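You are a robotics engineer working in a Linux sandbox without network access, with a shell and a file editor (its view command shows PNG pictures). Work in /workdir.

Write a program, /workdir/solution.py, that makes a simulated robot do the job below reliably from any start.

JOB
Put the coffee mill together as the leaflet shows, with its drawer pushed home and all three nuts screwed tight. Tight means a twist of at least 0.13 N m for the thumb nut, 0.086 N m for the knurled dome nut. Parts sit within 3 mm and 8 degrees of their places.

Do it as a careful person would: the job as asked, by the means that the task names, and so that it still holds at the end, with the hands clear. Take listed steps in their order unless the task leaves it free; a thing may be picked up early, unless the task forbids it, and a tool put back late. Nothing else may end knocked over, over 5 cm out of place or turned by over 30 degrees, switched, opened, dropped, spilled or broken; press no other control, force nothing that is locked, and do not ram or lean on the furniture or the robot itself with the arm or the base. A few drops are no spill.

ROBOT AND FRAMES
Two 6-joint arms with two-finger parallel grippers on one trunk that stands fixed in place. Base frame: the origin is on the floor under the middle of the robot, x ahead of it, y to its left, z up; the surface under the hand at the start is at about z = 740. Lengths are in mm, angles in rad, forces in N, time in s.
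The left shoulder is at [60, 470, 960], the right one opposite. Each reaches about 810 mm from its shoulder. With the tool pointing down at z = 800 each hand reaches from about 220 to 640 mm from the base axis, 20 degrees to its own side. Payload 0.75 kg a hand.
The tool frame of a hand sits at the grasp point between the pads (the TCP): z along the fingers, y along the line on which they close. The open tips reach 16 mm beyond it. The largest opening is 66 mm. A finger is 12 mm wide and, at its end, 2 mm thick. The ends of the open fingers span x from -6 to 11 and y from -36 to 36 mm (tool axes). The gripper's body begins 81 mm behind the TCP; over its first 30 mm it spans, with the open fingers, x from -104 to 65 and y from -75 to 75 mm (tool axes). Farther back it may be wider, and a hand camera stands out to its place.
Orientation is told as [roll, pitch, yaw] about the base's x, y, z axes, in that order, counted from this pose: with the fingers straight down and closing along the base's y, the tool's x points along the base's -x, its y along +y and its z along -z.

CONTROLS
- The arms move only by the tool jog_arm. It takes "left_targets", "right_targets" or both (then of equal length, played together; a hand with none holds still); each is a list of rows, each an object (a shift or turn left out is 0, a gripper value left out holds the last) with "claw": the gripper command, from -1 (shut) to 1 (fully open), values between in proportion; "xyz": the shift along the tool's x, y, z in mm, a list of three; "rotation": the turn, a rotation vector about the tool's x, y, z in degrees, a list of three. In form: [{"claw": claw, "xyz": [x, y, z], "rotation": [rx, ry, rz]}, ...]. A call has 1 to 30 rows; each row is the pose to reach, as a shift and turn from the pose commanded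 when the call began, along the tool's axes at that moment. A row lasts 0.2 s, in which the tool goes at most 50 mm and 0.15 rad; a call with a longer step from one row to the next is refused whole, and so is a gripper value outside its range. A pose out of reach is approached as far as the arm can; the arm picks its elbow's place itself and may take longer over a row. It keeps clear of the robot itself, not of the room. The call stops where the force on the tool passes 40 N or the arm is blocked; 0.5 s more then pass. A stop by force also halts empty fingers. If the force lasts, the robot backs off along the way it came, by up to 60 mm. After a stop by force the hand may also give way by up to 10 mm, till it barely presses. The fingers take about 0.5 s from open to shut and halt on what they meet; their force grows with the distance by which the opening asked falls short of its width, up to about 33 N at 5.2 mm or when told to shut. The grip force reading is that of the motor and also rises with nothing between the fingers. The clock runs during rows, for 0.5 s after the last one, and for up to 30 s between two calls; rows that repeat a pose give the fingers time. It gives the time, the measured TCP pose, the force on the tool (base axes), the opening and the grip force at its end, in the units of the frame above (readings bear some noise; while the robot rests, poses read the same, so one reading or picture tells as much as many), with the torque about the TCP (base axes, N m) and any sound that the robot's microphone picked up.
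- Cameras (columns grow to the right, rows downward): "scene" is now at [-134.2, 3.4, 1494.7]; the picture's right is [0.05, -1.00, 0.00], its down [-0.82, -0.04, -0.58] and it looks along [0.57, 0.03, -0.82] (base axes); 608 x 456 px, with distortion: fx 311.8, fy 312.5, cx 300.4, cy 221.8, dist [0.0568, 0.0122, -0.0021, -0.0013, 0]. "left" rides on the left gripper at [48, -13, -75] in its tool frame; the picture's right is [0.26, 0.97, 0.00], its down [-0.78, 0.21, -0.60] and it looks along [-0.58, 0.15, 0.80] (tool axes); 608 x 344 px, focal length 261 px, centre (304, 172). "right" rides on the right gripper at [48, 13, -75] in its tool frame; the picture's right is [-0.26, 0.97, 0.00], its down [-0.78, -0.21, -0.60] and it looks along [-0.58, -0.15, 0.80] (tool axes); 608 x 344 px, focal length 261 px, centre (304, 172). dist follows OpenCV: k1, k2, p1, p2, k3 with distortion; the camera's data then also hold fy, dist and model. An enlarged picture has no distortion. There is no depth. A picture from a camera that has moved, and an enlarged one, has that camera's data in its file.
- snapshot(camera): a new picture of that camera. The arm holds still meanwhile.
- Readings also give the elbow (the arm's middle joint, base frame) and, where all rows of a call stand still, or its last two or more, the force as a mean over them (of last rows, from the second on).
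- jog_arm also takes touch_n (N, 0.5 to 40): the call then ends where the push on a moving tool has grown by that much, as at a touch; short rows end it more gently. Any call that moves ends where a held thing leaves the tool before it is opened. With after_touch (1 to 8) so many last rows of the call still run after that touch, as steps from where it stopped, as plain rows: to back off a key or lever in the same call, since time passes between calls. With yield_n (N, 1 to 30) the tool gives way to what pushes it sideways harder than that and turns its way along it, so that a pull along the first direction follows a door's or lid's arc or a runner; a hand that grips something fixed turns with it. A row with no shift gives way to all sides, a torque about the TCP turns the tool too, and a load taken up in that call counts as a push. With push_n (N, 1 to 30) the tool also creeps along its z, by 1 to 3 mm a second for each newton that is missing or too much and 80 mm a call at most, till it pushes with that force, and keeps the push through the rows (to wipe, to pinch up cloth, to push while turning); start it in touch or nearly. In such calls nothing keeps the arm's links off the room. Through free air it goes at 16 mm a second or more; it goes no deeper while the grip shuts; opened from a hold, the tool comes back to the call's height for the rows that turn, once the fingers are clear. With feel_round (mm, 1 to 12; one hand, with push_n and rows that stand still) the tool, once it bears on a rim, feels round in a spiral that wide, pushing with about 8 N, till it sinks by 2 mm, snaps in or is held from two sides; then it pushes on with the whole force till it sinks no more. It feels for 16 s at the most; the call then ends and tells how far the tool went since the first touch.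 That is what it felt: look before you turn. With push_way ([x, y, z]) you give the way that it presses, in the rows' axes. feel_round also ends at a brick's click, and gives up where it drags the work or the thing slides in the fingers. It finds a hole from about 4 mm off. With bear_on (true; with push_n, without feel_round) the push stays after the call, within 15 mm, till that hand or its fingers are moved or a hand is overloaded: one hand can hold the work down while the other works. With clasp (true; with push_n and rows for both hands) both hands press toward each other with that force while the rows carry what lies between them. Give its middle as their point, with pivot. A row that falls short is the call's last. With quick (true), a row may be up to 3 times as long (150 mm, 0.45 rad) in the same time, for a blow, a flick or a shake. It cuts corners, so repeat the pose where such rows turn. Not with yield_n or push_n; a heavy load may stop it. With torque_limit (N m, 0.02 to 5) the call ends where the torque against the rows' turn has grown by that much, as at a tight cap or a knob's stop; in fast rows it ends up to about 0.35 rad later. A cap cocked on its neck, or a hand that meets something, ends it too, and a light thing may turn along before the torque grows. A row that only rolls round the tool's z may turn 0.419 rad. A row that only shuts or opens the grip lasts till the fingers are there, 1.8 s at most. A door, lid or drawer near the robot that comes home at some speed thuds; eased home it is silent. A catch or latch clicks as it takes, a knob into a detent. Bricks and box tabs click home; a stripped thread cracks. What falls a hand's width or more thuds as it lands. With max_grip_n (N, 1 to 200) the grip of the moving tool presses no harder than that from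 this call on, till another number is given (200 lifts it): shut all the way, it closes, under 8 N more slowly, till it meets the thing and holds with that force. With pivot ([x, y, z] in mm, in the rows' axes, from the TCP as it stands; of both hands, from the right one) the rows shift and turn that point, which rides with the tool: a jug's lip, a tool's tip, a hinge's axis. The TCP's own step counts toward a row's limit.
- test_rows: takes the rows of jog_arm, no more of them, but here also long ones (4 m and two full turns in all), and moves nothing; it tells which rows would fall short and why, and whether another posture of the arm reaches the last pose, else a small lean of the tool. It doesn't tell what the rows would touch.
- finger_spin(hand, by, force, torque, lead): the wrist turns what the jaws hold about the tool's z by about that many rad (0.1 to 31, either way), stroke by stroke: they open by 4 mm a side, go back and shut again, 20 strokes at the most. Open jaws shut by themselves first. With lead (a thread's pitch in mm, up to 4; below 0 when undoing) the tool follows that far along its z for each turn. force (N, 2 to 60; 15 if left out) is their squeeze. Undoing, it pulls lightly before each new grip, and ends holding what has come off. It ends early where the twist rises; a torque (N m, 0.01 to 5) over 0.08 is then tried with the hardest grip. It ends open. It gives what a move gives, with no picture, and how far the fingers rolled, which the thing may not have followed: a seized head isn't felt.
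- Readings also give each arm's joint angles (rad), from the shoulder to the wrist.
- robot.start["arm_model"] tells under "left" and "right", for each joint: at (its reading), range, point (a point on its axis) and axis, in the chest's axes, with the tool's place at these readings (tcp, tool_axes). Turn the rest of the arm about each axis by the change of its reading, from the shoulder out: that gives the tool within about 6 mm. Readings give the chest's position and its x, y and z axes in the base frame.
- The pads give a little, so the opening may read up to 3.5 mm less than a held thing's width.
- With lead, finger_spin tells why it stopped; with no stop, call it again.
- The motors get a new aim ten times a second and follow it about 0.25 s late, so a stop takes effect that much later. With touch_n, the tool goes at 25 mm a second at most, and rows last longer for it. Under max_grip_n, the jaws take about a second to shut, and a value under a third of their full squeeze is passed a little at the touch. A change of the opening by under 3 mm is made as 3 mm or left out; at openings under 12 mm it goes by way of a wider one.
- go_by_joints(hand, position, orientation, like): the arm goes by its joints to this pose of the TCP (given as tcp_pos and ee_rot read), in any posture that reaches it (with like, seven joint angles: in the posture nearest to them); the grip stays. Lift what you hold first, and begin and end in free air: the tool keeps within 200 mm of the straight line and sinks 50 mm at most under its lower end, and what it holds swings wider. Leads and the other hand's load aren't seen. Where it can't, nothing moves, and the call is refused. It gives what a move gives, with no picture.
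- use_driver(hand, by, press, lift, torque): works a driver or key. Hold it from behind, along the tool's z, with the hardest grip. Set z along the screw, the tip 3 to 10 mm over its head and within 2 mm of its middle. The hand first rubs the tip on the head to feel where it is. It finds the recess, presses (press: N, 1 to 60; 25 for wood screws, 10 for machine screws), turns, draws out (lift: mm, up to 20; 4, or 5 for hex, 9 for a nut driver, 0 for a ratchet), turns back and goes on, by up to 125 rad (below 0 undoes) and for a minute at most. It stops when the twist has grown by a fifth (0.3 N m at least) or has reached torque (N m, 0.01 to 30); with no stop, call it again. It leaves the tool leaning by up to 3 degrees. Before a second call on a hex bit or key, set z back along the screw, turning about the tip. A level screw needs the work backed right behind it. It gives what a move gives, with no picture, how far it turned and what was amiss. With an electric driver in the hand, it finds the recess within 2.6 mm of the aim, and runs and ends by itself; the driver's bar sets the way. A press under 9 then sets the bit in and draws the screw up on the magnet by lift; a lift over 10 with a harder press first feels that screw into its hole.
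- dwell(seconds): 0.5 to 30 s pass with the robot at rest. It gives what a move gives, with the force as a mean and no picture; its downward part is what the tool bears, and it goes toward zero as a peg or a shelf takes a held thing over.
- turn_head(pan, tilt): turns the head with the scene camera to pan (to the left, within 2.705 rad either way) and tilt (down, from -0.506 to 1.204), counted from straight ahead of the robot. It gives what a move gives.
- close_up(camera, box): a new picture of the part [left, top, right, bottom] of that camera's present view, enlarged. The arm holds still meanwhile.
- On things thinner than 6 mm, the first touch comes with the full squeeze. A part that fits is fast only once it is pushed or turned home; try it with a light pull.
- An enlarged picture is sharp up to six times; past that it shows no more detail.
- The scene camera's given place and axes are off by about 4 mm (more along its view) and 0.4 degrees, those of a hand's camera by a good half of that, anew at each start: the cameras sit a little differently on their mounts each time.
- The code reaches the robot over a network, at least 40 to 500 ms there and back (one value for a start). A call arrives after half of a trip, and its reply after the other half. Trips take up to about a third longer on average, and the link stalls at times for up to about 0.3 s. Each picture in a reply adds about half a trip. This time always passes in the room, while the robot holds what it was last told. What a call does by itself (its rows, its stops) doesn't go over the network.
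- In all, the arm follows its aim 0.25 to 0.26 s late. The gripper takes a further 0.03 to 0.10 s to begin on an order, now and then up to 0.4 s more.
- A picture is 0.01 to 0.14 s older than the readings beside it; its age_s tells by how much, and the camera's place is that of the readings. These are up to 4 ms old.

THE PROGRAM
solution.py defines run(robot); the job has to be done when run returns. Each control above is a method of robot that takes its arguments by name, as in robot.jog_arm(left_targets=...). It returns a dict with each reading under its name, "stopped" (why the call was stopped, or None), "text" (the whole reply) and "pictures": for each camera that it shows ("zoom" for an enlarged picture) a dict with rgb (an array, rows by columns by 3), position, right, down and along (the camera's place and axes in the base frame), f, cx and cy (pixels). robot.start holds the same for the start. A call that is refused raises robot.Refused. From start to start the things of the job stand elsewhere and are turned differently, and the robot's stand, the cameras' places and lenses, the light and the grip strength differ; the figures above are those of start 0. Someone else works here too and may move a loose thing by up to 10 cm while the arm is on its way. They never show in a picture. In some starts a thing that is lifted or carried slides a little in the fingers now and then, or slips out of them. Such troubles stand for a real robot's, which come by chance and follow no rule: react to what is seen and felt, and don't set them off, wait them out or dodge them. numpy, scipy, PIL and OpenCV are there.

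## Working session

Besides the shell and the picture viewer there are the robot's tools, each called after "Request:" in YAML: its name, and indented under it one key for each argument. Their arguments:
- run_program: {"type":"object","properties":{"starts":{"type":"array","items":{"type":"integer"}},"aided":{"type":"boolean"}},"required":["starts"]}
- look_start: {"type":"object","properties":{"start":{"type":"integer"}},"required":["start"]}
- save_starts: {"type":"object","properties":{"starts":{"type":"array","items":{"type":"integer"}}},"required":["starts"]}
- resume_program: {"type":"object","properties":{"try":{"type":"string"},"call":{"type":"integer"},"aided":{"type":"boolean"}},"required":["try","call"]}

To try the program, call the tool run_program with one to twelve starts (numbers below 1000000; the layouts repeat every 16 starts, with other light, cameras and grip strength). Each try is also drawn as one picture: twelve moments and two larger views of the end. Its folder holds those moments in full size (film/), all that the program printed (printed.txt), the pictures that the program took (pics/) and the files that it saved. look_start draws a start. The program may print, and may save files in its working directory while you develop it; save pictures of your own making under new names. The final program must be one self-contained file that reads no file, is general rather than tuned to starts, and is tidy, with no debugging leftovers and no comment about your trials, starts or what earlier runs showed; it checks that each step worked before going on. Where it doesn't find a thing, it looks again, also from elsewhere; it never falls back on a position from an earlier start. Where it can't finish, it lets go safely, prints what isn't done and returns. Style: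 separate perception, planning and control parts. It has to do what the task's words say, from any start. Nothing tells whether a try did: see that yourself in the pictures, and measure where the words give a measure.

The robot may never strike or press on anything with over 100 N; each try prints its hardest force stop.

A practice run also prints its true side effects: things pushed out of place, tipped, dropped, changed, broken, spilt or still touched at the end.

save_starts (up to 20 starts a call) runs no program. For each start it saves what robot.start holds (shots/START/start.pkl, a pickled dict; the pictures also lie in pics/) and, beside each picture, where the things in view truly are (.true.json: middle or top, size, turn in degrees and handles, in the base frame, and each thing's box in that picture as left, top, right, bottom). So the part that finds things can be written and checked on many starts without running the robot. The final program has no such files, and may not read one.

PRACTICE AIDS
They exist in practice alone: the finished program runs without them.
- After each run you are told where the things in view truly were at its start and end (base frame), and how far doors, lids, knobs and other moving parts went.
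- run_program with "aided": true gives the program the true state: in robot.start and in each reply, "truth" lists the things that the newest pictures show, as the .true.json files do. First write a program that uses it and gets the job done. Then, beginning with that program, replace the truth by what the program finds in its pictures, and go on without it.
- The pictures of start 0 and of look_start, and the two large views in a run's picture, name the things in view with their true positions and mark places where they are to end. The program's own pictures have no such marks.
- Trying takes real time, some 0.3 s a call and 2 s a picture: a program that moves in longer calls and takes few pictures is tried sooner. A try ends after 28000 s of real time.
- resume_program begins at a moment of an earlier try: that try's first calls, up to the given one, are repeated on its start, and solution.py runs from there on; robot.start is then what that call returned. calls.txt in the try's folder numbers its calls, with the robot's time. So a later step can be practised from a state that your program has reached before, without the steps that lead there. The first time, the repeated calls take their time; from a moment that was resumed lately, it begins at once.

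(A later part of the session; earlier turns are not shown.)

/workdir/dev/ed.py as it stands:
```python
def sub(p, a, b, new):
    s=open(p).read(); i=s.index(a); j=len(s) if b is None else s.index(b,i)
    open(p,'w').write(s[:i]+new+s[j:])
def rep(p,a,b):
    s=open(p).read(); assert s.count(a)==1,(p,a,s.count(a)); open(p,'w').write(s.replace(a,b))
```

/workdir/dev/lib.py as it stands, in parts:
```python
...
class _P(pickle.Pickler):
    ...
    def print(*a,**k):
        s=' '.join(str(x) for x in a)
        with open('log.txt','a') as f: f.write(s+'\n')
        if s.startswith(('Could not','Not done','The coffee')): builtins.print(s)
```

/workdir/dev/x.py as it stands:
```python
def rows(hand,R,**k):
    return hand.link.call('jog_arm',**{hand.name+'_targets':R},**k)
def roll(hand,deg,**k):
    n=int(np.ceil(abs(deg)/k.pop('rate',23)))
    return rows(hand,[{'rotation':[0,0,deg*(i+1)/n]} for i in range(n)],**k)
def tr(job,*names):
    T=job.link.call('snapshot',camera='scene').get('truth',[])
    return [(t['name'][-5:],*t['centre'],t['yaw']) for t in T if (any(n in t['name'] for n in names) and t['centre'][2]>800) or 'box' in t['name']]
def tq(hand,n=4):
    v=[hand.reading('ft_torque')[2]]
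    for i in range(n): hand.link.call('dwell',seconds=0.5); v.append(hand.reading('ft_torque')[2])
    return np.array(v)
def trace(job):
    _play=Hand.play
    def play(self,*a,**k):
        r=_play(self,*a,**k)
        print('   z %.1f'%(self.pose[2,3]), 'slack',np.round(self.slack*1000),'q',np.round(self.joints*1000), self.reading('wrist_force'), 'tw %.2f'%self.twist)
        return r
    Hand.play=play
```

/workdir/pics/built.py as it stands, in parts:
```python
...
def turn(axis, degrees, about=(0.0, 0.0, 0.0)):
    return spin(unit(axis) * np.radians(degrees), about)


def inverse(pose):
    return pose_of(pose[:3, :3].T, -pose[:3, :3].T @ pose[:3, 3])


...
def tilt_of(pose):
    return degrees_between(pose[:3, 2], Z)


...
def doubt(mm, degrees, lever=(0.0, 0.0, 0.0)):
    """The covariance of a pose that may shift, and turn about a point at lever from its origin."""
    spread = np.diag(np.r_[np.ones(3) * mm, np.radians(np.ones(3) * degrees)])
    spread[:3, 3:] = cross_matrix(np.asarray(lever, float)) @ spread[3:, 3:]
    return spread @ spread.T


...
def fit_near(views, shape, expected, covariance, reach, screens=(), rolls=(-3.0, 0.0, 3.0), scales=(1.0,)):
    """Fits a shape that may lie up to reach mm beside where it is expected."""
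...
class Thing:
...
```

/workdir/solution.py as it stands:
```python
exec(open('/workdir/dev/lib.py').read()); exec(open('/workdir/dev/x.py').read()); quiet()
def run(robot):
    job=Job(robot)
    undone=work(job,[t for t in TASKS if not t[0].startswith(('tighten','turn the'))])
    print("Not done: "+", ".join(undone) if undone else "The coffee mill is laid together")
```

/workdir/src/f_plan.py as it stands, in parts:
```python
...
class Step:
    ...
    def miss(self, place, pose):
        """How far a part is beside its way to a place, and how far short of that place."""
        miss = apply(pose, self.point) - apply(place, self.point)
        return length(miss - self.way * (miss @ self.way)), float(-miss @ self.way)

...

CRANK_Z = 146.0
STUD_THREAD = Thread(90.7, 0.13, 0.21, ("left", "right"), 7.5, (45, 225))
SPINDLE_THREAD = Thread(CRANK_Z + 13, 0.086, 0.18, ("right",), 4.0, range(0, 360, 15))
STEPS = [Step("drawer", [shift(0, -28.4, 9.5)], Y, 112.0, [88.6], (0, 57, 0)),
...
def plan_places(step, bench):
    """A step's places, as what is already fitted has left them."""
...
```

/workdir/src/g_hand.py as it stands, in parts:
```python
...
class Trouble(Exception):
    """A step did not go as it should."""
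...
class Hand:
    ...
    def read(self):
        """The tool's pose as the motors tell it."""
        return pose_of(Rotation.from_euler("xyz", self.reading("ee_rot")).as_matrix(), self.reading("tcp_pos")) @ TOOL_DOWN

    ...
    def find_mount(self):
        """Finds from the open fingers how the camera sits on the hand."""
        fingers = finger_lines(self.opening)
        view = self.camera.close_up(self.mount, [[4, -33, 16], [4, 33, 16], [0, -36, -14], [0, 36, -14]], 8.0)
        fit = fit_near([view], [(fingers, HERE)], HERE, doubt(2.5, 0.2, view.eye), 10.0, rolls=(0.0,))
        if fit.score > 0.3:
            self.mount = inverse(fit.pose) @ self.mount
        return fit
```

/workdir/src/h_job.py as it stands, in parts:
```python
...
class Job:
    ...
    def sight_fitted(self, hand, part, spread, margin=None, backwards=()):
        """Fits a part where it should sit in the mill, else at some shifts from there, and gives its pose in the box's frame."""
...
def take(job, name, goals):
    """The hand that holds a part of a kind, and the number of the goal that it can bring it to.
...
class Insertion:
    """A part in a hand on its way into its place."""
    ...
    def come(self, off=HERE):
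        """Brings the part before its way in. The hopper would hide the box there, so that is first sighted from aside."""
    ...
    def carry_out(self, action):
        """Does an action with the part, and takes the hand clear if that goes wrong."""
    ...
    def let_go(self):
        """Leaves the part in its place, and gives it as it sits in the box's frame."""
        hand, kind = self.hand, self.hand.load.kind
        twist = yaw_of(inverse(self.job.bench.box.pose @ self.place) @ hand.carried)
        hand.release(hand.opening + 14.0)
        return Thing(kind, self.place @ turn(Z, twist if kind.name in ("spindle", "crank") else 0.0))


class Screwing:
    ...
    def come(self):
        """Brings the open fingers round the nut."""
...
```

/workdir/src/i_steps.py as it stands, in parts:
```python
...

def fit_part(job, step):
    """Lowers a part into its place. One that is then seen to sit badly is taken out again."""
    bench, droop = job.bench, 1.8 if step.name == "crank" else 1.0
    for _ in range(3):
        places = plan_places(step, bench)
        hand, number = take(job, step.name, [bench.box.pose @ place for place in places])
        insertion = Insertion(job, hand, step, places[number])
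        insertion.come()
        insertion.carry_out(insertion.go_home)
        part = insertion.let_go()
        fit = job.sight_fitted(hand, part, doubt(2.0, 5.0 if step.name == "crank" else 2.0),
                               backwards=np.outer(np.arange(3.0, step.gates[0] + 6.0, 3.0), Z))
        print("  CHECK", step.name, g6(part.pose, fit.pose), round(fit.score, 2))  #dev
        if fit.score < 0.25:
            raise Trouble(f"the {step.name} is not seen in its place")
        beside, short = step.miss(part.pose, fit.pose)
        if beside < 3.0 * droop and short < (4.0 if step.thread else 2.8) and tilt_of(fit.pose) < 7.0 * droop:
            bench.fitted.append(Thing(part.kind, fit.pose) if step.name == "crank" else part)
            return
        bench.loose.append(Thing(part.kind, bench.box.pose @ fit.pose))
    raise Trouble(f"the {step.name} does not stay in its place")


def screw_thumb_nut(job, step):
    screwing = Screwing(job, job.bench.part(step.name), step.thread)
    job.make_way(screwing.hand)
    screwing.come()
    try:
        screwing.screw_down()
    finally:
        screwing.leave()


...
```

```bash
cd /workdir && cat > /tmp/e1.py <<'EOF'
exec(open('/workdir/dev/ed.py').read())
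sub('src/g_hand.py','        fit = fit_near([view], [(fingers, HERE)]',None,
'''        fit = fit_near([view], [(fingers, HERE)], HERE, doubt(3.0, 0.2, view.eye), 13.0, (), (0.0,), np.arange(0.85, 1.16, 0.03))
        if fit.score < 0.55:
            raise Trouble(f"the {self.name} camera does not show the fingers clearly")
        self.mount = inverse(fit.pose) @ self.mount
''')
sub('src/i_steps.py','def fit_part','def screw_thumb_nut',
'''def fit_part(job, step):
    """Lowers a part into its place. One that is then seen to hang at a gate is taken out again."""
    bench, gates = job.bench, [] if step.thread else step.gates
    for _ in range(3):
        places = plan_places(step, bench)
        hand, number = take(job, step.name, [bench.box.pose @ place for place in places])
        insertion = Insertion(job, hand, step, places[number])
        insertion.come()
        insertion.carry_out(insertion.go_home)
        part = insertion.let_go()
        fit = job.sight_fitted(hand, part, doubt([2.0, 2.0, 1.5], 2.0), backwards=np.outer(gates, Z))
        print("  CHECK", step.name, g6(part.pose, fit.pose), round(fit.score, 2))  #dev
        if fit.score < 0.25:
            raise Trouble(f"the {step.name} is not seen in its place")
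        beside, short = step.miss(part.pose, fit.pose)
        if beside < 4.0 and short < 6.5 and tilt_of(inverse(part.pose) @ fit.pose) < 8.0:
            bench.fitted.append(part)
            return
        bench.loose.append(Thing(part.kind, bench.box.pose @ fit.pose))
    raise Trouble(f"the {step.name} does not stay in its place")


''')
rep('src/h_job.py','''        return Thing(kind, self.place @ turn(Z, twist if kind.name in ("spindle", "crank") else 0.0))''',
'''        place = self.place @ turn(Z, twist if kind.name in ("spindle", "crank") else 0.0)
        return Thing(kind, place @ CRANK_DROOP if kind.name == "crank" else place)''')
rep('src/f_plan.py','CRANK_Z = 146.0\n','CRANK_Z = 146.0\nCRANK_DROOP = turn(Y, 8.0, (0.0, 0.0, 3.0))\n')
EOF
python3 /tmp/e1.py; grep -h "CHECK crank" runs/03[56]_start*/log.txt; grep -h "CHECK dome\|CHECK thumb" runs/036_start*/log.txt | awk '{print}' | sort | head -50
```

```text
  CHECK crank [-0.13 -0.34 -0.02  7.31  0.28  0.02]
  CHECK crank [-0.12 -0.12  1.07  6.45  3.2   0.41]
  CHECK crank [0.01 0.05 1.12 5.24 5.59 0.73]
  CHECK crank [-2.34  2.02 -1.22  2.38  2.64 -0.29]
  CHECK crank [-1.63  1.49  0.05  2.15  3.3   1.93] 0.47
  CHECK crank [ 0.29 -0.22  0.92  5.08  6.57 -0.73] 0.55
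  CHECK crank [-0.04  0.9   4.39  7.48  6.46  0.16] 0.49
  CHECK crank [-1.99  2.2  -1.54  3.43  1.81 -0.41] 0.42
  CHECK crank [-0.24 -0.5   0.04  7.03  0.98  1.04] 0.66
  CHECK crank [-1.39  2.95 -0.96  2.84  2.41  0.75] 0.51
  CHECK crank [ 0.44 -0.19  0.85  6.64  4.94 -0.28] 0.54
  CHECK crank [-0.35  0.77  4.42  6.58  6.81 -0.37] 0.51
  CHECK crank [ 0.42 -0.36  1.26  5.96  5.79  0.26] 0.52
  CHECK crank [ 0.56  0.06  1.08  7.31  4.26 -0.03] 0.58
  CHECK crank [-0.82  2.18 -1.38  2.42  2.23 -0.46] 0.5
  CHECK crank [ 0.07 -0.46  0.41  7.    3.47 -0.4 ] 0.59
  CHECK crank [-0.51  2.65 -1.04  3.95  1.68  0.06] 0.52
  CHECK crank [-0.04 -0.61 -0.34  7.11  0.72 -0.43] 0.6
  CHECK dome nut [ 0.02 -0.12 -0.59  0.92  0.01  0.09] 0.69
  CHECK dome nut [ 0.03  0.07 -0.46  0.29  0.14  0.03] 0.74
  CHECK dome nut [ 0.25 -0.29  1.48 -0.03 -0.07 -0.15] 0.72
  CHECK dome nut [ 0.31 -0.07  0.16  0.1   0.25 -0.07] 0.71
  CHECK dome nut [ 0.35  0.19  1.81 -0.15 -0.23 -0.05] 0.69
  CHECK dome nut [ 0.9   0.56  7.34 -0.87 -0.07  0.16] 0.51
  CHECK dome nut [-0.01 -0.07  0.09  0.26 -0.43  0.07] 0.58
  CHECK dome nut [-0.07  0.17  1.84 -0.27  0.03 -0.12] 0.55
  CHECK dome nut [-0.13 -0.21  0.89  0.82  0.24 -0.1 ] 0.57
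  CHECK dome nut [-0.29 -0.43  0.06  0.16  0.04  0.01] 0.79
  CHECK dome nut [-0.31  0.25  0.71 -0.51 -0.43 -0.14] 0.66
  CHECK dome nut [-0.73  0.07  0.87  0.54 -0.29  0.06] 0.6
  CHECK thumb nut [ 0.06  0.25  0.38  0.38  0.25 -0.04] 0.64
  CHECK thumb nut [ 0.06 -0.1  -0.07  0.2  -0.26 -0.02] 0.7
  CHECK thumb nut [ 0.1  -0.33  0.01  0.4   0.43 -0.07] 0.67
  CHECK thumb nut [ 0.14 -0.78 -0.43  0.27  0.19  0.06] 0.55
  CHECK thumb nut [ 0.2   0.36  0.19 -0.56  0.49 -0.03] 0.56
  CHECK thumb nut [ 0.21 -0.12  0.51  0.24  0.48 -0.07] 0.6
  CHECK thumb nut [ 0.29  0.42 -0.26  0.28  0.38  0.  ] 0.57
  CHECK thumb nut [ 0.35 -0.    0.41  0.33 -0.11  0.01] 0.63
  CHECK thumb nut [ 0.36  0.63 -0.22  0.15 -0.01  0.01] 0.55
  CHECK thumb nut [ 0.39  0.41  0.37 -0.17  0.39  0.02] 0.65
  CHECK thumb nut [ 0.41  0.57  0.58 -0.06  0.58 -0.05] 0.65
  CHECK thumb nut [ 0.68 -0.43  0.2   0.17  0.32 -0.02] 0.62
  CHECK thumb nut [ 0.83 -0.5   0.09  0.52  0.31 -0.04] 0.69
  CHECK thumb nut [ 0.83 -0.59  0.16 -0.08  0.74 -0.01] 0.69
  CHECK thumb nut [-0.12  0.25  0.12 -0.27 -0.13 -0.03] 0.64
  CHECK thumb nut [-0.13  0.57  0.43 -0.32  0.05  0.01] 0.68
  CHECK thumb nut [-0.17 -0.5   0.3   0.38 -0.13 -0.07] 0.59
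  CHECK thumb nut [-0.25 -0.29  0.63  0.2  -0.14  0.1 ] 0.57
  CHECK thumb nut [-0.34  0.79  0.24 -0.14 -0.08  0.04] 0.68
  CHECK thumb nut [-0.38 -0.81 -0.46  0.51  0.39  0.01] 0.63
  CHECK thumb nut [-0.62 -0.2  -0.61  0.51  0.17 -0.02] 0.64
  CHECK thumb nut [0.07 0.14 0.49 0.22 0.09 0.08] 0.6
  CHECK thumb nut [0.11 0.33 0.24 0.04 0.02 0.04] 0.63
  CHECK thumb nut [0.43 0.8  0.51 0.23 0.59 0.15] 0.66
```

```bash
cd /workdir && sed -i 's/CRANK_DROOP = turn(Y, 8.0, (0.0, 0.0, 3.0))/CRANK_DROOP = turn(Y, 8.0, (6.0, 0.0, 0.0))/' src/f_plan.py && cp solution.py dev/noscrew.py && echo "exec(open('/workdir/dev/lib.py').read()); exec(open('/workdir/dev/x.py').read()); quiet()" > dev/full.py && cp dev/full.py solution.py && python3 -c "exec(open('solution.py').read())" && df -h /workdir | tail -1
```

```text
/dev/vda        252G  3.2G   78G   4% /
```

Request:
run_program:
  starts: [16,18,19,20,21,22,23,24,26,29,30,31]
  aided: true

```text
start 16: the program ran to its end; ended at 1433 s after 795 calls; force stops 0; side effects: none; picture: runs/037_start16/film.png
truly, at the start (base frame, mm): coffee mill box middle [440.0, 120.0, 791.0], turned -164.0 degrees; mill drawer middle [534.0, 431.0, 768.0], turned 68.0 degrees; ring burr middle [410.0, 258.0, 759.0], turned 86.0 degrees; burr spindle middle [613.0, 280.0, 804.0], turned -93.0 degrees; mill hopper middle [613.0, -136.0, 776.0], turned 80.0 degrees; mill crank middle [460.0, -106.0, 768.0], turned -90.0 degrees; thumb nut middle [428.0, -28.0, 758.0], turned -35.0 degrees; thumb nut middle [525.0, -39.0, 758.0], turned -108.0 degrees; knurled dome nut middle [492.0, -208.0, 760.0], turned 148.0 degrees; hopper board middle [545.0, -105.0, 745.0], turned -90.0 degrees; burr board middle [545.0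, 328.0, 752.0], turned -93.0 degrees
truly, at the end (base frame, mm): coffee mill box middle [308.0, -82.0, 791.0], turned 177.0 degrees; mill drawer middle [310.0, -53.0, 769.0], turned 177.0 degrees; ring burr middle [309.0, -82.0, 827.0], turned 177.0 degrees; burr spindle middle [308.0, -81.0, 855.0], turned -79.0 degrees; mill hopper middle [309.0, -81.0, 853.0], turned -138.0 degrees; mill crank middle [266.0, -78.0, 903.0], turned 176.0 degrees; thumb nut middle [254.0, -132.0, 839.0], turned 130.0 degrees; thumb nut middle [363.0, -33.0, 839.0], turned -40.0 degrees; knurled dome nut middle [308.0, -81.0, 908.0], turned -68.0 degrees; burr board middle [546.0, 328.0, 752.0], turned -93.0 degrees
Could not see that the drawer is still home: the drawer does not go home.
The coffee mill is put together.

start 18: the program ran to its end; ended at 1307 s after 813 calls; force stops 0; side effects: none; picture: runs/037_start18/film.png
truly, at the start (base frame, mm): coffee mill box middle [460.0, 105.0, 791.0], turned 0.0 degrees; mill drawer middle [437.0, 385.0, 769.0], turned 115.0 degrees; ring burr middle [507.0, 274.0, 762.0], turned 12.0 degrees; burr spindle middle [614.0, 284.0, 804.0], turned -94.0 degrees; mill hopper middle [605.0, -105.0, 776.0], turned -90.0 degrees; mill crank middle [383.0, -143.0, 758.0], turned 39.0 degrees; thumb nut middle [468.0, -72.0, 758.0], turned 45.0 degrees; thumb nut middle [520.0, -105.0, 758.0], turned 90.0 degrees; knurled dome nut middle [436.0, -226.0, 750.0], turned 101.0 degrees; hopper board middle [545.0, -105.0, 745.0], turned -90.0 degrees
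truly, at the end (base frame, mm): coffee mill box middle [306.0, -26.0, 791.0], turned -176.0 degrees; mill drawer middle [304.0, 3.0, 769.0], turned -176.0 degrees; ring burr middle [305.0, -26.0, 827.0], turned -116.0 degrees; burr spindle middle [306.0, -25.0, 855.0], turned -133.0 degrees; mill hopper middle [306.0, -25.0, 853.0], turned 48.0 degrees; mill crank middle [264.0, -27.0, 903.0], turned -177.0 degrees; thumb nut middle [257.0, -81.0, 839.0], turned -164.0 degrees; thumb nut middle [355.0, 29.0, 839.0], turned 116.0 degrees; knurled dome nut middle [305.0, -25.0, 908.0], turned -37.0 degrees; burr board middle [547.0, 334.0, 752.0], turned -94.0 degrees
The coffee mill is put together.

start 19: the program ran to its end; ended at 1242 s after 784 calls; force stops 0; side effects: none; picture: runs/037_start19/film.png
truly, at the start (base frame, mm): coffee mill box middle [525.0, 71.0, 791.0], turned -107.0 degrees; mill drawer middle [575.0, 379.0, 768.0], turned -166.0 degrees; ring burr middle [483.0, 277.0, 762.0], turned 82.0 degrees; burr spindle middle [627.0, 228.0, 804.0], turned -91.0 degrees; mill hopper middle [605.0, -155.0, 776.0], turned -90.0 degrees; mill crank middle [451.0, -287.0, 764.0], turned 133.0 degrees; thumb nut middle [567.0, -283.0, 748.0], turned -24.0 degrees; thumb nut middle [492.0, -134.0, 758.0], turned 150.0 degrees; knurled dome nut middle [473.0, -180.0, 760.0], turned 147.0 degrees; hopper board middle [545.0, -155.0, 745.0], turned -90.0 degrees
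truly, at the end (base frame, mm): coffee mill box middle [298.0, -77.0, 791.0], turned -178.0 degrees; mill drawer middle [296.0, -47.0, 769.0], turned -178.0 degrees; ring burr middle [298.0, -76.0, 827.0], turned -58.0 degrees; burr spindle middle [297.0, -76.0, 855.0], turned -73.0 degrees; mill hopper middle [298.0, -76.0, 853.0], turned -133.0 degrees; mill crank middle [255.0, -76.0, 903.0], turned -178.0 degrees; thumb nut middle [349.0, -23.0, 839.0], turned -23.0 degrees; thumb nut middle [248.0, -130.0, 839.0], turned -77.0 degrees; knurled dome nut middle [296.0, -75.0, 908.0], turned -16.0 degrees
truly, parts that move: light switch rocker turns from -7 (shut) to 7 (open) degrees: -7 at the start, -7 to -7 on the way, -7 at the end
Could not put in the drawer: the drawer is not where it was.
The coffee mill is put together.

start 20: the program ran to its end; ended at 1198 s after 762 calls; force stops 0; side effects: none; picture: runs/037_start20/film.png
truly, at the start (base frame, mm): coffee mill box middle [525.0, 18.0, 791.0], turned -79.0 degrees; mill drawer middle [474.0, 335.0, 767.0], turned -109.0 degrees; ring burr middle [447.0, 147.0, 762.0], turned 16.0 degrees; burr spindle middle [620.0, 181.0, 804.0], turned -89.0 degrees; mill hopper middle [621.0, -198.0, 776.0], turned -89.0 degrees; mill crank middle [433.0, -246.0, 768.0], turned -46.0 degrees; thumb nut middle [443.0, -135.0, 758.0], turned -4.0 degrees; thumb nut middle [533.0, -209.0, 758.0], turned -153.0 degrees; knurled dome nut middle [445.0, -335.0, 750.0], turned -177.0 degrees; burr board middle [549.0, 225.0, 752.0], turned -89.0 degrees; hopper board middle [561.0, -199.0, 745.0], turned -89.0 degrees
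truly, at the end (base frame, mm): coffee mill box middle [288.0, -88.0, 791.0], turned -179.0 degrees; mill drawer middle [286.0, -59.0, 769.0], turned -179.0 degrees; ring burr middle [287.0, -88.0, 827.0], turned -119.0 degrees; burr spindle middle [287.0, -88.0, 855.0], turned -75.0 degrees; mill hopper middle [287.0, -88.0, 853.0], turned -134.0 degrees; mill crank middle [244.0, -88.0, 903.0], turned 180.0 degrees; thumb nut middle [237.0, -141.0, 839.0], turned 126.0 degrees; thumb nut middle [339.0, -34.0, 839.0], turned -124.0 degrees; knurled dome nut middle [286.0, -88.0, 908.0], turned -89.0 degrees
The coffee mill is put together.

start 21: the program ran to its end; ended at 1232 s after 811 calls; force stops 0; side effects: none; picture: runs/037_start21/film.png
truly, at the start (base frame, mm): coffee mill box middle [487.0, 61.0, 791.0], turned -94.0 degrees; mill drawer middle [477.0, 384.0, 767.0], turned -156.0 degrees; ring burr middle [460.0, 189.0, 762.0], turned 163.0 degrees; burr spindle middle [615.0, 230.0, 804.0], turned -90.0 degrees; mill hopper middle [622.0, -267.0, 775.0], turned 92.0 degrees; mill crank middle [501.0, -297.0, 758.0], turned 144.0 degrees; thumb nut middle [443.0, -150.0, 758.0], turned 40.0 degrees; thumb nut middle [522.0, -66.0, 758.0], turned -99.0 degrees; knurled dome nut middle [369.0, -194.0, 750.0], turned -111.0 degrees; hopper board middle [545.0, -155.0, 745.0], turned -90.0 degrees; burr board middle [545.0, 275.0, 752.0], turned -90.0 degrees
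truly, at the end (base frame, mm): coffee mill box middle [308.0, -60.0, 791.0], turned -180.0 degrees; mill drawer middle [307.0, -31.0, 769.0], turned -179.0 degrees; ring burr middle [307.0, -60.0, 827.0], turned 60.0 degrees; burr spindle middle [308.0, -60.0, 855.0], turned -72.0 degrees; mill hopper middle [308.0, -59.0, 853.0], turned -135.0 degrees; mill crank middle [265.0, -59.0, 903.0], turned -179.0 degrees; thumb nut middle [256.0, -112.0, 839.0], turned 141.0 degrees; thumb nut middle [360.0, -8.0, 839.0], turned -24.0 degrees; knurled dome nut middle [306.0, -58.0, 908.0], turned 32.0 degrees
The coffee mill is put together.

start 22: the program ran to its end; ended at 1211 s after 801 calls; force stops 0; side effects: none; picture: runs/037_start22/film.png
truly, at the start (base frame, mm): coffee mill box middle [520.0, 8.0, 791.0], turned -92.0 degrees; mill drawer middle [459.0, 285.0, 769.0], turned -27.0 degrees; ring burr middle [562.0, 181.0, 762.0], turned 32.0 degrees; burr spindle middle [626.0, 194.0, 804.0], turned -86.0 degrees; mill hopper middle [613.0, -192.0, 776.0], turned 100.0 degrees; mill crank middle [472.0, -266.0, 768.0], turned 86.0 degrees; thumb nut middle [521.0, -129.0, 758.0], turned 50.0 degrees; thumb nut middle [476.0, -138.0, 758.0], turned -129.0 degrees; knurled dome nut middle [401.0, -288.0, 750.0], turned 174.0 degrees; burr board middle [554.0, 235.0, 752.0], turned -86.0 degrees; hopper board middle [545.0, -205.0, 745.0], turned -90.0 degrees
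truly, at the end (base frame, mm): coffee mill box middle [302.0, -82.0, 791.0], turned -178.0 degrees; mill drawer middle [301.0, -52.0, 769.0], turned -178.0 degrees; ring burr middle [302.0, -81.0, 827.0], turned -58.0 degrees; burr spindle middle [301.0, -81.0, 855.0], turned -75.0 degrees; mill hopper middle [302.0, -81.0, 853.0], turned 46.0 degrees; mill crank middle [259.0, -81.0, 903.0], turned -179.0 degrees; thumb nut middle [353.0, -28.0, 839.0], turned 10.0 degrees; thumb nut middle [252.0, -135.0, 839.0], turned 77.0 degrees; knurled dome nut middle [301.0, -80.0, 908.0], turned -80.0 degrees
The coffee mill is put together.

start 23: the program ran to its end; ended at 1233 s after 798 calls; force stops 0; side effects: none; picture: runs/037_start23/film.png
truly, at the start (base frame, mm): coffee mill box middle [496.0, 7.0, 791.0], turned 20.0 degrees; mill drawer middle [445.0, 291.0, 769.0], turned -58.0 degrees; ring burr middle [616.0, 273.0, 762.0], turned -27.0 degrees; burr spindle middle [626.0, 179.0, 804.0], turned -88.0 degrees; mill hopper middle [630.0, -248.0, 776.0], turned -92.0 degrees; mill crank middle [480.0, -226.0, 768.0], turned 20.0 degrees; thumb nut middle [536.0, -116.0, 758.0], turned 176.0 degrees; thumb nut middle [471.0, -120.0, 758.0], turned -70.0 degrees; knurled dome nut middle [459.0, -308.0, 760.0], turned 31.0 degrees; burr board middle [555.0, 221.0, 752.0], turned -88.0 degrees; hopper board middle [545.0, -205.0, 745.0], turned -90.0 degrees
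truly, at the end (base frame, mm): coffee mill box middle [289.0, -71.0, 791.0], turned 178.0 degrees; mill drawer middle [289.0, -41.0, 769.0], turned 178.0 degrees; ring burr middle [289.0, -70.0, 827.0], turned -122.0 degrees; burr spindle middle [288.0, -70.0, 855.0], turned -79.0 degrees; mill hopper middle [288.0, -70.0, 853.0], turned -137.0 degrees; mill crank middle [245.0, -67.0, 903.0], turned 177.0 degrees; thumb nut middle [342.0, -20.0, 839.0], turned 103.0 degrees; thumb nut middle [235.0, -121.0, 839.0], turned 73.0 degrees; knurled dome nut middle [287.0, -70.0, 908.0], turned 84.0 degrees
The coffee mill is put together.

start 24: the program ran to its end; ended at 1211 s after 795 calls; force stops 0; side effects: none; picture: runs/037_start24/film.png
truly, at the start (base frame, mm): coffee mill box middle [459.0, 16.0, 791.0], turned -114.0 degrees; mill drawer middle [536.0, 329.0, 769.0], turned -148.0 degrees; ring burr middle [570.0, 181.0, 762.0], turned -36.0 degrees; burr spindle middle [636.0, 201.0, 804.0], turned -84.0 degrees; mill hopper middle [644.0, -262.0, 776.0], turned 2.0 degrees; mill crank middle [408.0, -277.0, 765.0], turned 59.0 degrees; thumb nut middle [475.0, -126.0, 758.0], turned -129.0 degrees; thumb nut middle [521.0, -141.0, 758.0], turned -173.0 degrees; knurled dome nut middle [496.0, -332.0, 750.0], turned 156.0 degrees; hopper board middle [545.0, -205.0, 745.0], turned -90.0 degrees; burr board middle [562.0, 238.0, 752.0], turned -84.0 degrees
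truly, at the end (base frame, mm): coffee mill box middle [303.0, -76.0, 791.0], turned -177.0 degrees; mill drawer middle [301.0, -47.0, 769.0], turned -177.0 degrees; ring burr middle [303.0, -76.0, 827.0], turned -117.0 degrees; burr spindle middle [303.0, -76.0, 855.0], turned -73.0 degrees; mill hopper middle [303.0, -75.0, 853.0], turned 48.0 degrees; mill crank middle [260.0, -77.0, 903.0], turned -177.0 degrees; thumb nut middle [254.0, -131.0, 839.0], turned -84.0 degrees; thumb nut middle [352.0, -22.0, 839.0], turned -157.0 degrees; knurled dome nut middle [301.0, -75.0, 908.0], turned 163.0 degrees
The coffee mill is put together.

start 26: the program ran to its end; ended at 1358 s after 797 calls; force stops 0; side effects: none; picture: runs/037_start26/film.png
truly, at the start (base frame, mm): coffee mill box middle [500.0, -48.0, 791.0], turned -84.0 degrees; mill drawer middle [572.0, 105.0, 769.0], turned -174.0 degrees; ring burr middle [431.0, 248.0, 759.0], turned -111.0 degrees; burr spindle middle [629.0, 126.0, 804.0], turned -88.0 degrees; mill hopper middle [635.0, -346.0, 776.0], turned 139.0 degrees; mill crank middle [440.0, -290.0, 768.0], turned 94.0 degrees; thumb nut middle [520.0, -195.0, 758.0], turned 90.0 degrees; thumb nut middle [520.0, -255.0, 758.0], turned 90.0 degrees; knurled dome nut middle [460.0, -373.0, 750.0], turned 100.0 degrees; burr board middle [558.0, 168.0, 752.0], turned -88.0 degrees; hopper board middle [545.0, -255.0, 745.0], turned -90.0 degrees
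truly, at the end (base frame, mm): coffee mill box middle [295.0, -70.0, 791.0], turned -178.0 degrees; mill drawer middle [294.0, -41.0, 769.0], turned -178.0 degrees; ring burr middle [294.0, -70.0, 827.0], turned -58.0 degrees; burr spindle middle [294.0, -69.0, 855.0], turned -75.0 degrees; mill hopper middle [295.0, -69.0, 853.0], turned 47.0 degrees; mill crank middle [252.0, -69.0, 903.0], turned -179.0 degrees; thumb nut middle [245.0, -124.0, 839.0], turned -22.0 degrees; thumb nut middle [345.0, -16.0, 839.0], turned 95.0 degrees; knurled dome nut middle [293.0, -69.0, 908.0], turned -66.0 degrees
Could not put on the first thumb nut: the thumb nut has slipped out of the fingers.
The coffee mill is put together.

start 29: the program ran to its end; ended at 1092 s after 652 calls; force stops 0; side effects: none; picture: runs/037_start29/film.png
truly, at the start (base frame, mm): coffee mill box middle [439.0, 14.0, 791.0], turned -64.0 degrees; mill drawer middle [589.0, 280.0, 769.0], turned 63.0 degrees; ring burr middle [446.0, 158.0, 762.0], turned 74.0 degrees; burr spindle middle [615.0, 180.0, 804.0], turned -90.0 degrees; mill hopper middle [605.0, -205.0, 776.0], turned -90.0 degrees; mill crank middle [390.0, -278.0, 764.0], turned -1.0 degrees; thumb nut middle [460.0, -139.0, 758.0], turned -5.0 degrees; thumb nut middle [520.0, -205.0, 758.0], turned 90.0 degrees; knurled dome nut middle [475.0, -255.0, 760.0], turned 70.0 degrees; hopper board middle [545.0, -205.0, 745.0], turned -90.0 degrees; burr board middle [545.0, 225.0, 752.0], turned -90.0 degrees
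truly, at the end (base frame, mm): coffee mill box middle [304.0, -96.0, 791.0], turned -177.0 degrees; mill drawer middle [302.0, -67.0, 769.0], turned -177.0 degrees; ring burr middle [304.0, -96.0, 827.0], turned -57.0 degrees; burr spindle middle [304.0, -95.0, 855.0], turned -119.0 degrees; mill hopper middle [304.0, -95.0, 853.0], turned -132.0 degrees; mill crank middle [281.0, -58.0, 899.0], turned 121.0 degrees; thumb nut middle [255.0, -150.0, 839.0], turned 140.0 degrees; thumb nut middle [354.0, -42.0, 839.0], turned 123.0 degrees; knurled dome nut middle [394.0, -98.0, 751.0], turned 68.0 degrees
Could not put on the second thumb nut: the thumb nut is not where it was.
Could not put on the dome nut: the dome nut has slipped out of the fingers.
Could not put on the dome nut: no dome nut is in sight.
Could not put on the dome nut: no dome nut is in sight.
Could not put on the dome nut: no dome nut is in sight.
Not done: put on the dome nut, tighten the dome nut, turn the crank as the leaflet shows, see that the drawer is still home.

start 30: the program ran to its end; ended at 1539 s after 785 calls; force stops 0; side effects: none; picture: runs/037_start30/film.png
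truly, at the start (base frame, mm): coffee mill box middle [480.0, 1.0, 791.0], turned 100.0 degrees; mill drawer middle [493.0, 314.0, 769.0], turned -112.0 degrees; ring burr middle [623.0, 293.0, 762.0], turned 159.0 degrees; burr spindle middle [620.0, 186.0, 804.0], turned -82.0 degrees; mill hopper middle [605.0, -205.0, 776.0], turned -90.0 degrees; mill crank middle [561.0, -326.0, 758.0], turned 179.0 degrees; thumb nut middle [432.0, -131.0, 758.0], turned 68.0 degrees; thumb nut middle [512.0, -189.0, 758.0], turned 23.0 degrees; knurled dome nut middle [414.0, -312.0, 750.0], turned -75.0 degrees; burr board middle [544.0, 220.0, 752.0], turned -82.0 degrees; hopper board middle [545.0, -205.0, 745.0], turned -90.0 degrees
truly, at the end (base frame, mm): coffee mill box middle [296.0, -77.0, 791.0], turned -179.0 degrees; mill drawer middle [295.0, -48.0, 769.0], turned -179.0 degrees; ring burr middle [295.0, -77.0, 827.0], turned 121.0 degrees; burr spindle middle [295.0, -76.0, 855.0], turned -76.0 degrees; mill hopper middle [295.0, -76.0, 853.0], turned -134.0 degrees; mill crank middle [253.0, -75.0, 903.0], turned 179.0 degrees; thumb nut middle [245.0, -130.0, 839.0], turned 140.0 degrees; thumb nut middle [347.0, -24.0, 839.0], turned -64.0 degrees; knurled dome nut middle [294.0, -76.0, 908.0], turned -39.0 degrees
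The coffee mill is put together.

start 31: the program ran to its end; ended at 1430 s after 806 calls; force stops 0; side effects: none; picture: runs/037_start31/film.png
truly, at the start (base frame, mm): coffee mill box middle [521.0, -46.0, 791.0], turned -81.0 degrees; mill drawer middle [498.0, 248.0, 769.0], turned 162.0 degrees; ring burr middle [405.0, 142.0, 758.0], turned 163.0 degrees; burr spindle middle [611.0, 117.0, 804.0], turned -95.0 degrees; mill hopper middle [605.0, -255.0, 776.0], turned -90.0 degrees; mill crank middle [460.0, -256.0, 768.0], turned -90.0 degrees; thumb nut middle [525.0, -167.0, 758.0], turned 162.0 degrees; thumb nut middle [533.0, -216.0, 758.0], turned 41.0 degrees; knurled dome nut middle [485.0, -381.0, 750.0], turned 93.0 degrees; burr board middle [545.0, 168.0, 752.0], turned -95.0 degrees; hopper board middle [545.0, -255.0, 745.0], turned -90.0 degrees
truly, at the end (base frame, mm): coffee mill box middle [290.0, -74.0, 791.0], turned -175.0 degrees; mill drawer middle [287.0, -45.0, 769.0], turned -175.0 degrees; ring burr middle [290.0, -74.0, 827.0], turned 65.0 degrees; burr spindle middle [289.0, -74.0, 855.0], turned -130.0 degrees; mill hopper middle [289.0, -74.0, 853.0], turned -130.0 degrees; mill crank middle [247.0, -76.0, 903.0], turned -176.0 degrees; thumb nut middle [244.0, -131.0, 839.0], turned -28.0 degrees; thumb nut middle [337.0, -17.0, 839.0], turned 55.0 degrees; knurled dome nut middle [288.0, -74.0, 908.0], turned 120.0 degrees
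The coffee mill is put together.
```

```bash
cd /workdir && cp -r src src_037 && for s in 16 18 19 20 21 22 23 24 26 29 30 31; do echo "== $s"; grep "twists\|Could\|MISSED\|SOUND\|STOP\|BLOCKED\|SLID\|PUT" runs/037_start$s/log.txt | cut -c1-150; done
```

```text
== 16
  STOP 328 jog_arm stopped in row 3 (right hand): the torque grew by the amount asked; the commanded pose is now the measured one
  twists [0.29 0.34] 0.137 17.7
  STOP 498 jog_arm stopped in row 3 (right hand): the torque grew by the amount asked; the commanded pose is now the measured one
  twists [0.3  0.21 0.18] 0.145 18.8
  STOP 710 jog_arm stopped in row 10 (right hand): the torque grew by the amount asked; the commanded pose is now the measured one
  twists [0.05 0.17 0.09 0.1  0.07 0.1  0.15 0.2  0.22] 0.13 20.0
Could not see that the drawer is still home: the drawer does not go home.
== 18
  STOP 328 jog_arm stopped in row 3 (right hand): the torque grew by the amount asked; the commanded pose is now the measured one
  twists [0.26 0.21 0.11 0.09 0.06 0.03 0.18 0.36 0.25] 0.11 18.2
  STOP 511 jog_arm stopped in row 7 (left hand): the torque grew by the amount asked; the commanded pose is now the measured one
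  twists [ 0.02 -0.02 -0.04  0.16  0.28  0.29] 0.142 17.8
  STOP 721 jog_arm stopped in row 3 (right hand): the torque grew by the amount asked; the commanded pose is now the measured one
  twists [-0.    0.03  0.03  0.01  0.01  0.03 -0.    0.02  0.01  0.    0.04] 0.121 20.3
  STOP 750 jog_arm stopped in row 12 (right hand): the torque grew by the amount asked; the commanded pose is now the measured one
  twists [0.1  0.11 0.15 0.17 0.2  0.22] 0.121 20.3
== 19
Could not put in the drawer: the drawer is not where it was.
  STOP 335 jog_arm stopped in row 3 (right hand): the torque grew by the amount asked; the commanded pose is now the measured one
  twists [ 0.23  0.16  0.1   0.06 -0.02  0.09  0.23  0.41] 0.08 17.8
  BLOCKED thumb nut 5.8
  STOP 515 jog_arm stopped in row 12 (right hand): the torque grew by the amount asked; the commanded pose is now the measured one
  twists [ 0.05  0.1  -0.07  0.06  0.28  0.31] 0.103 17.8
  STOP 733 jog_arm stopped in row 9 (right hand): the torque grew by the amount asked; the commanded pose is now the measured one
  twists [ 0.12 -0.01  0.07  0.11  0.17  0.18  0.19  0.18] 0.102 20.0
== 20
  STOP 331 jog_arm stopped in row 5 (right hand): the torque grew by the amount asked; the commanded pose is now the measured one
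  twists [0.11 0.26 0.39] 0.097 17.6
  STOP 495 jog_arm stopped in row 3 (right hand): the torque grew by the amount asked; the commanded pose is now the measured one
  twists [0.3  0.22 0.24] 0.119 18.8
  STOP 708 jog_arm stopped in row 6 (right hand): the torque grew by the amount asked; the commanded pose is now the measured one
  twists [0.06 0.15 0.14 0.24 0.16] 0.109 20.2
== 21
  STOP 329 jog_arm stopped in row 3 (right hand): the torque grew by the amount asked; the commanded pose is now the measured one
  twists [ 0.19  0.24  0.19  0.18  0.15 -0.01  0.05  0.2   0.34  0.3 ] 0.064 18.2
  STOP 504 jog_arm stopped in row 13 (right hand): the torque grew by the amount asked; the commanded pose is now the measured one
  twists [ 0.07 -0.02 -0.04  0.19  0.21  0.3 ] 0.104 17.9
  STOP 684 jog_arm stopped in row 3 (right hand): the torque grew by the amount asked; the commanded pose is now the measured one
  twists [ 0.01  0.01 -0.   -0.    0.01 -0.01 -0.   -0.02 -0.04  0.01 -0.01] 0.092 20.5
  STOP 742 jog_arm stopped in row 11 (right hand): the torque grew by the amount asked; the commanded pose is now the measured one
  twists [0.07 0.03 0.14 0.16 0.19 0.17 0.16 0.17 0.15 0.16 0.21] 0.095 21.3
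  twists [0.29 0.26] 0.095 20.9
== 22
  STOP 317 jog_arm stopped in row 5 (right hand): the torque grew by the amount asked; the commanded pose is now the measured one
  twists [-0.01  0.14  0.3   0.37] 0.071 17.8
  BLOCKED thumb nut 5.8
  BLOCKED thumb nut 5.8
  BLOCKED thumb nut 5.8
  BLOCKED thumb nut 5.8
  STOP 526 jog_arm stopped in row 8 (right hand): the torque grew by the amount asked; the commanded pose is now the measured one
  twists [0.3  0.27 0.24] 0.099 18.8
  STOP 753 jog_arm stopped in row 4 (right hand): the torque grew by the amount asked; the commanded pose is now the measured one
  twists [0.22 0.24 0.24] 0.111 20.1
== 23
  STOP 340 jog_arm stopped in row 6 (right hand): the torque grew by the amount asked; the commanded pose is now the measured one
  twists [0.13 0.05 0.28 0.3 ] 0.1 17.6
  MISSED 0.0 [ 4.48 -1.69 14.31  0.32  2.94 -2.54]
  STOP 531 jog_arm stopped in row 12 (right hand): the torque grew by the amount asked; the commanded pose is now the measured one
  twists [ 0.22  0.1   0.07 -0.03  0.2   0.32  0.37] 0.122 17.6
  STOP 752 jog_arm stopped in row 6 (right hand): the torque grew by the amount asked; the commanded pose is now the measured one
  twists [0.12 0.17 0.23 0.2 ] 0.128 20.2
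== 24
  STOP 336 jog_arm stopped in row 3 (right hand): the torque grew by the amount asked; the commanded pose is now the measured one
  twists [0.39 0.43] 0.098 18.2
  BLOCKED thumb nut 5.8
  MISSED 0.0 [ 4.58 -0.55 12.19  1.57  2.92 -2.6 ]
  STOP 524 jog_arm stopped in row 7 (right hand): the torque grew by the amount asked; the commanded pose is now the measured one
  twists [ 0.08  0.05 -0.03  0.1   0.29  0.36] 0.105 17.6
  STOP 745 jog_arm stopped in row 4 (right hand): the torque grew by the amount asked; the commanded pose is now the measured one
  twists [0.23 0.27 0.19] 0.107 20.8
== 26
PUT drawer [310. 240. 740.] 105 0 10.53493382111007
  STOP 203 jog_arm stopped in row 5 (right hand): the held thing left the tool; the commanded pose is now the measured one
Could not put on the first thumb nut: the thumb nut has slipped out of the fingers.
  STOP 366 jog_arm stopped in row 7 (right hand): the torque grew by the amount asked; the commanded pose is now the measured one
  twists [ 0.11  0.04 -0.02  0.05  0.3   0.39] 0.09 17.7
  STOP 537 jog_arm stopped in row 3 (right hand): the torque grew by the amount asked; the commanded pose is now the measured one
  twists [0.37 0.31] 0.126 18.3
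  STOP 753 jog_arm stopped in row 9 (right hand): the torque grew by the amount asked; the commanded pose is now the measured one
  twists [0.21 0.2  0.19] 0.121 20.8
== 29
PUT drawer [290.  90. 740.] 90 0 10.87925257012389
  BLOCKED drawer (2.497578336455637, 89.47407732447166)
  STOP 372 jog_arm stopped in row 3 (right hand): the torque grew by the amount asked; the commanded pose is now the measured one
  twists [0.35 0.34] 0.116 18.5
Could not put on the second thumb nut: the thumb nut is not where it was.
  BLOCKED thumb nut 5.8
  STOP 559 jog_arm stopped in row 5 (right hand): the torque grew by the amount asked; the commanded pose is now the measured one
  twists [-0.02  0.24  0.35  0.4 ] 0.114 17.9
  STOP 629 jog_arm stopped in row 12 (right hand): the held thing left the tool; the commanded pose is now the measured one
  SOUND 629 heard: thud
Could not put on the dome nut: the dome nut has slipped out of the fingers.
Could not put on the dome nut: no dome nut is in sight.
Could not put on the dome nut: no dome nut is in sight.
Could not put on the dome nut: no dome nut is in sight.
== 30
  STOP 329 jog_arm stopped in row 3 (right hand): the torque grew by the amount asked; the commanded pose is now the measured one
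  twists [0.24 0.21 0.21] 0.091 18.9
  STOP 493 jog_arm stopped in row 13 (right hand): the torque grew by the amount asked; the commanded pose is now the measured one
  twists [ 0.04  0.06 -0.04  0.09  0.29  0.27] 0.093 18.2
PUT crank [ 360. -281.  740.] 165 0 11.886915677219868
  STOP 741 jog_arm stopped in row 4 (right hand): the torque grew by the amount asked; the commanded pose is now the measured one
  twists [0.18 0.17 0.18 0.15 0.22] 0.11 20.6
== 31
  BLOCKED ring 11.3
  STOP 350 jog_arm stopped in row 3 (right hand): the torque grew by the amount asked; the commanded pose is now the measured one
  twists [ 0.25  0.16  0.12  0.11 -0.04 -0.02  0.26  0.39  0.34] 0.072 18.2
  STOP 530 jog_arm stopped in row 3 (right hand): the torque grew by the amount asked; the commanded pose is now the measured one
  twists [0.37 0.3 ] 0.095 18.5
  BLOCKED crank 11.4
  STOP 755 jog_arm stopped in row 3 (right hand): the torque grew by the amount asked; the commanded pose is now the measured one
  twists [0.19 0.16 0.14 0.13 0.12 0.06 0.07 0.08 0.18 0.19 0.2 ] 0.101 20.2
```

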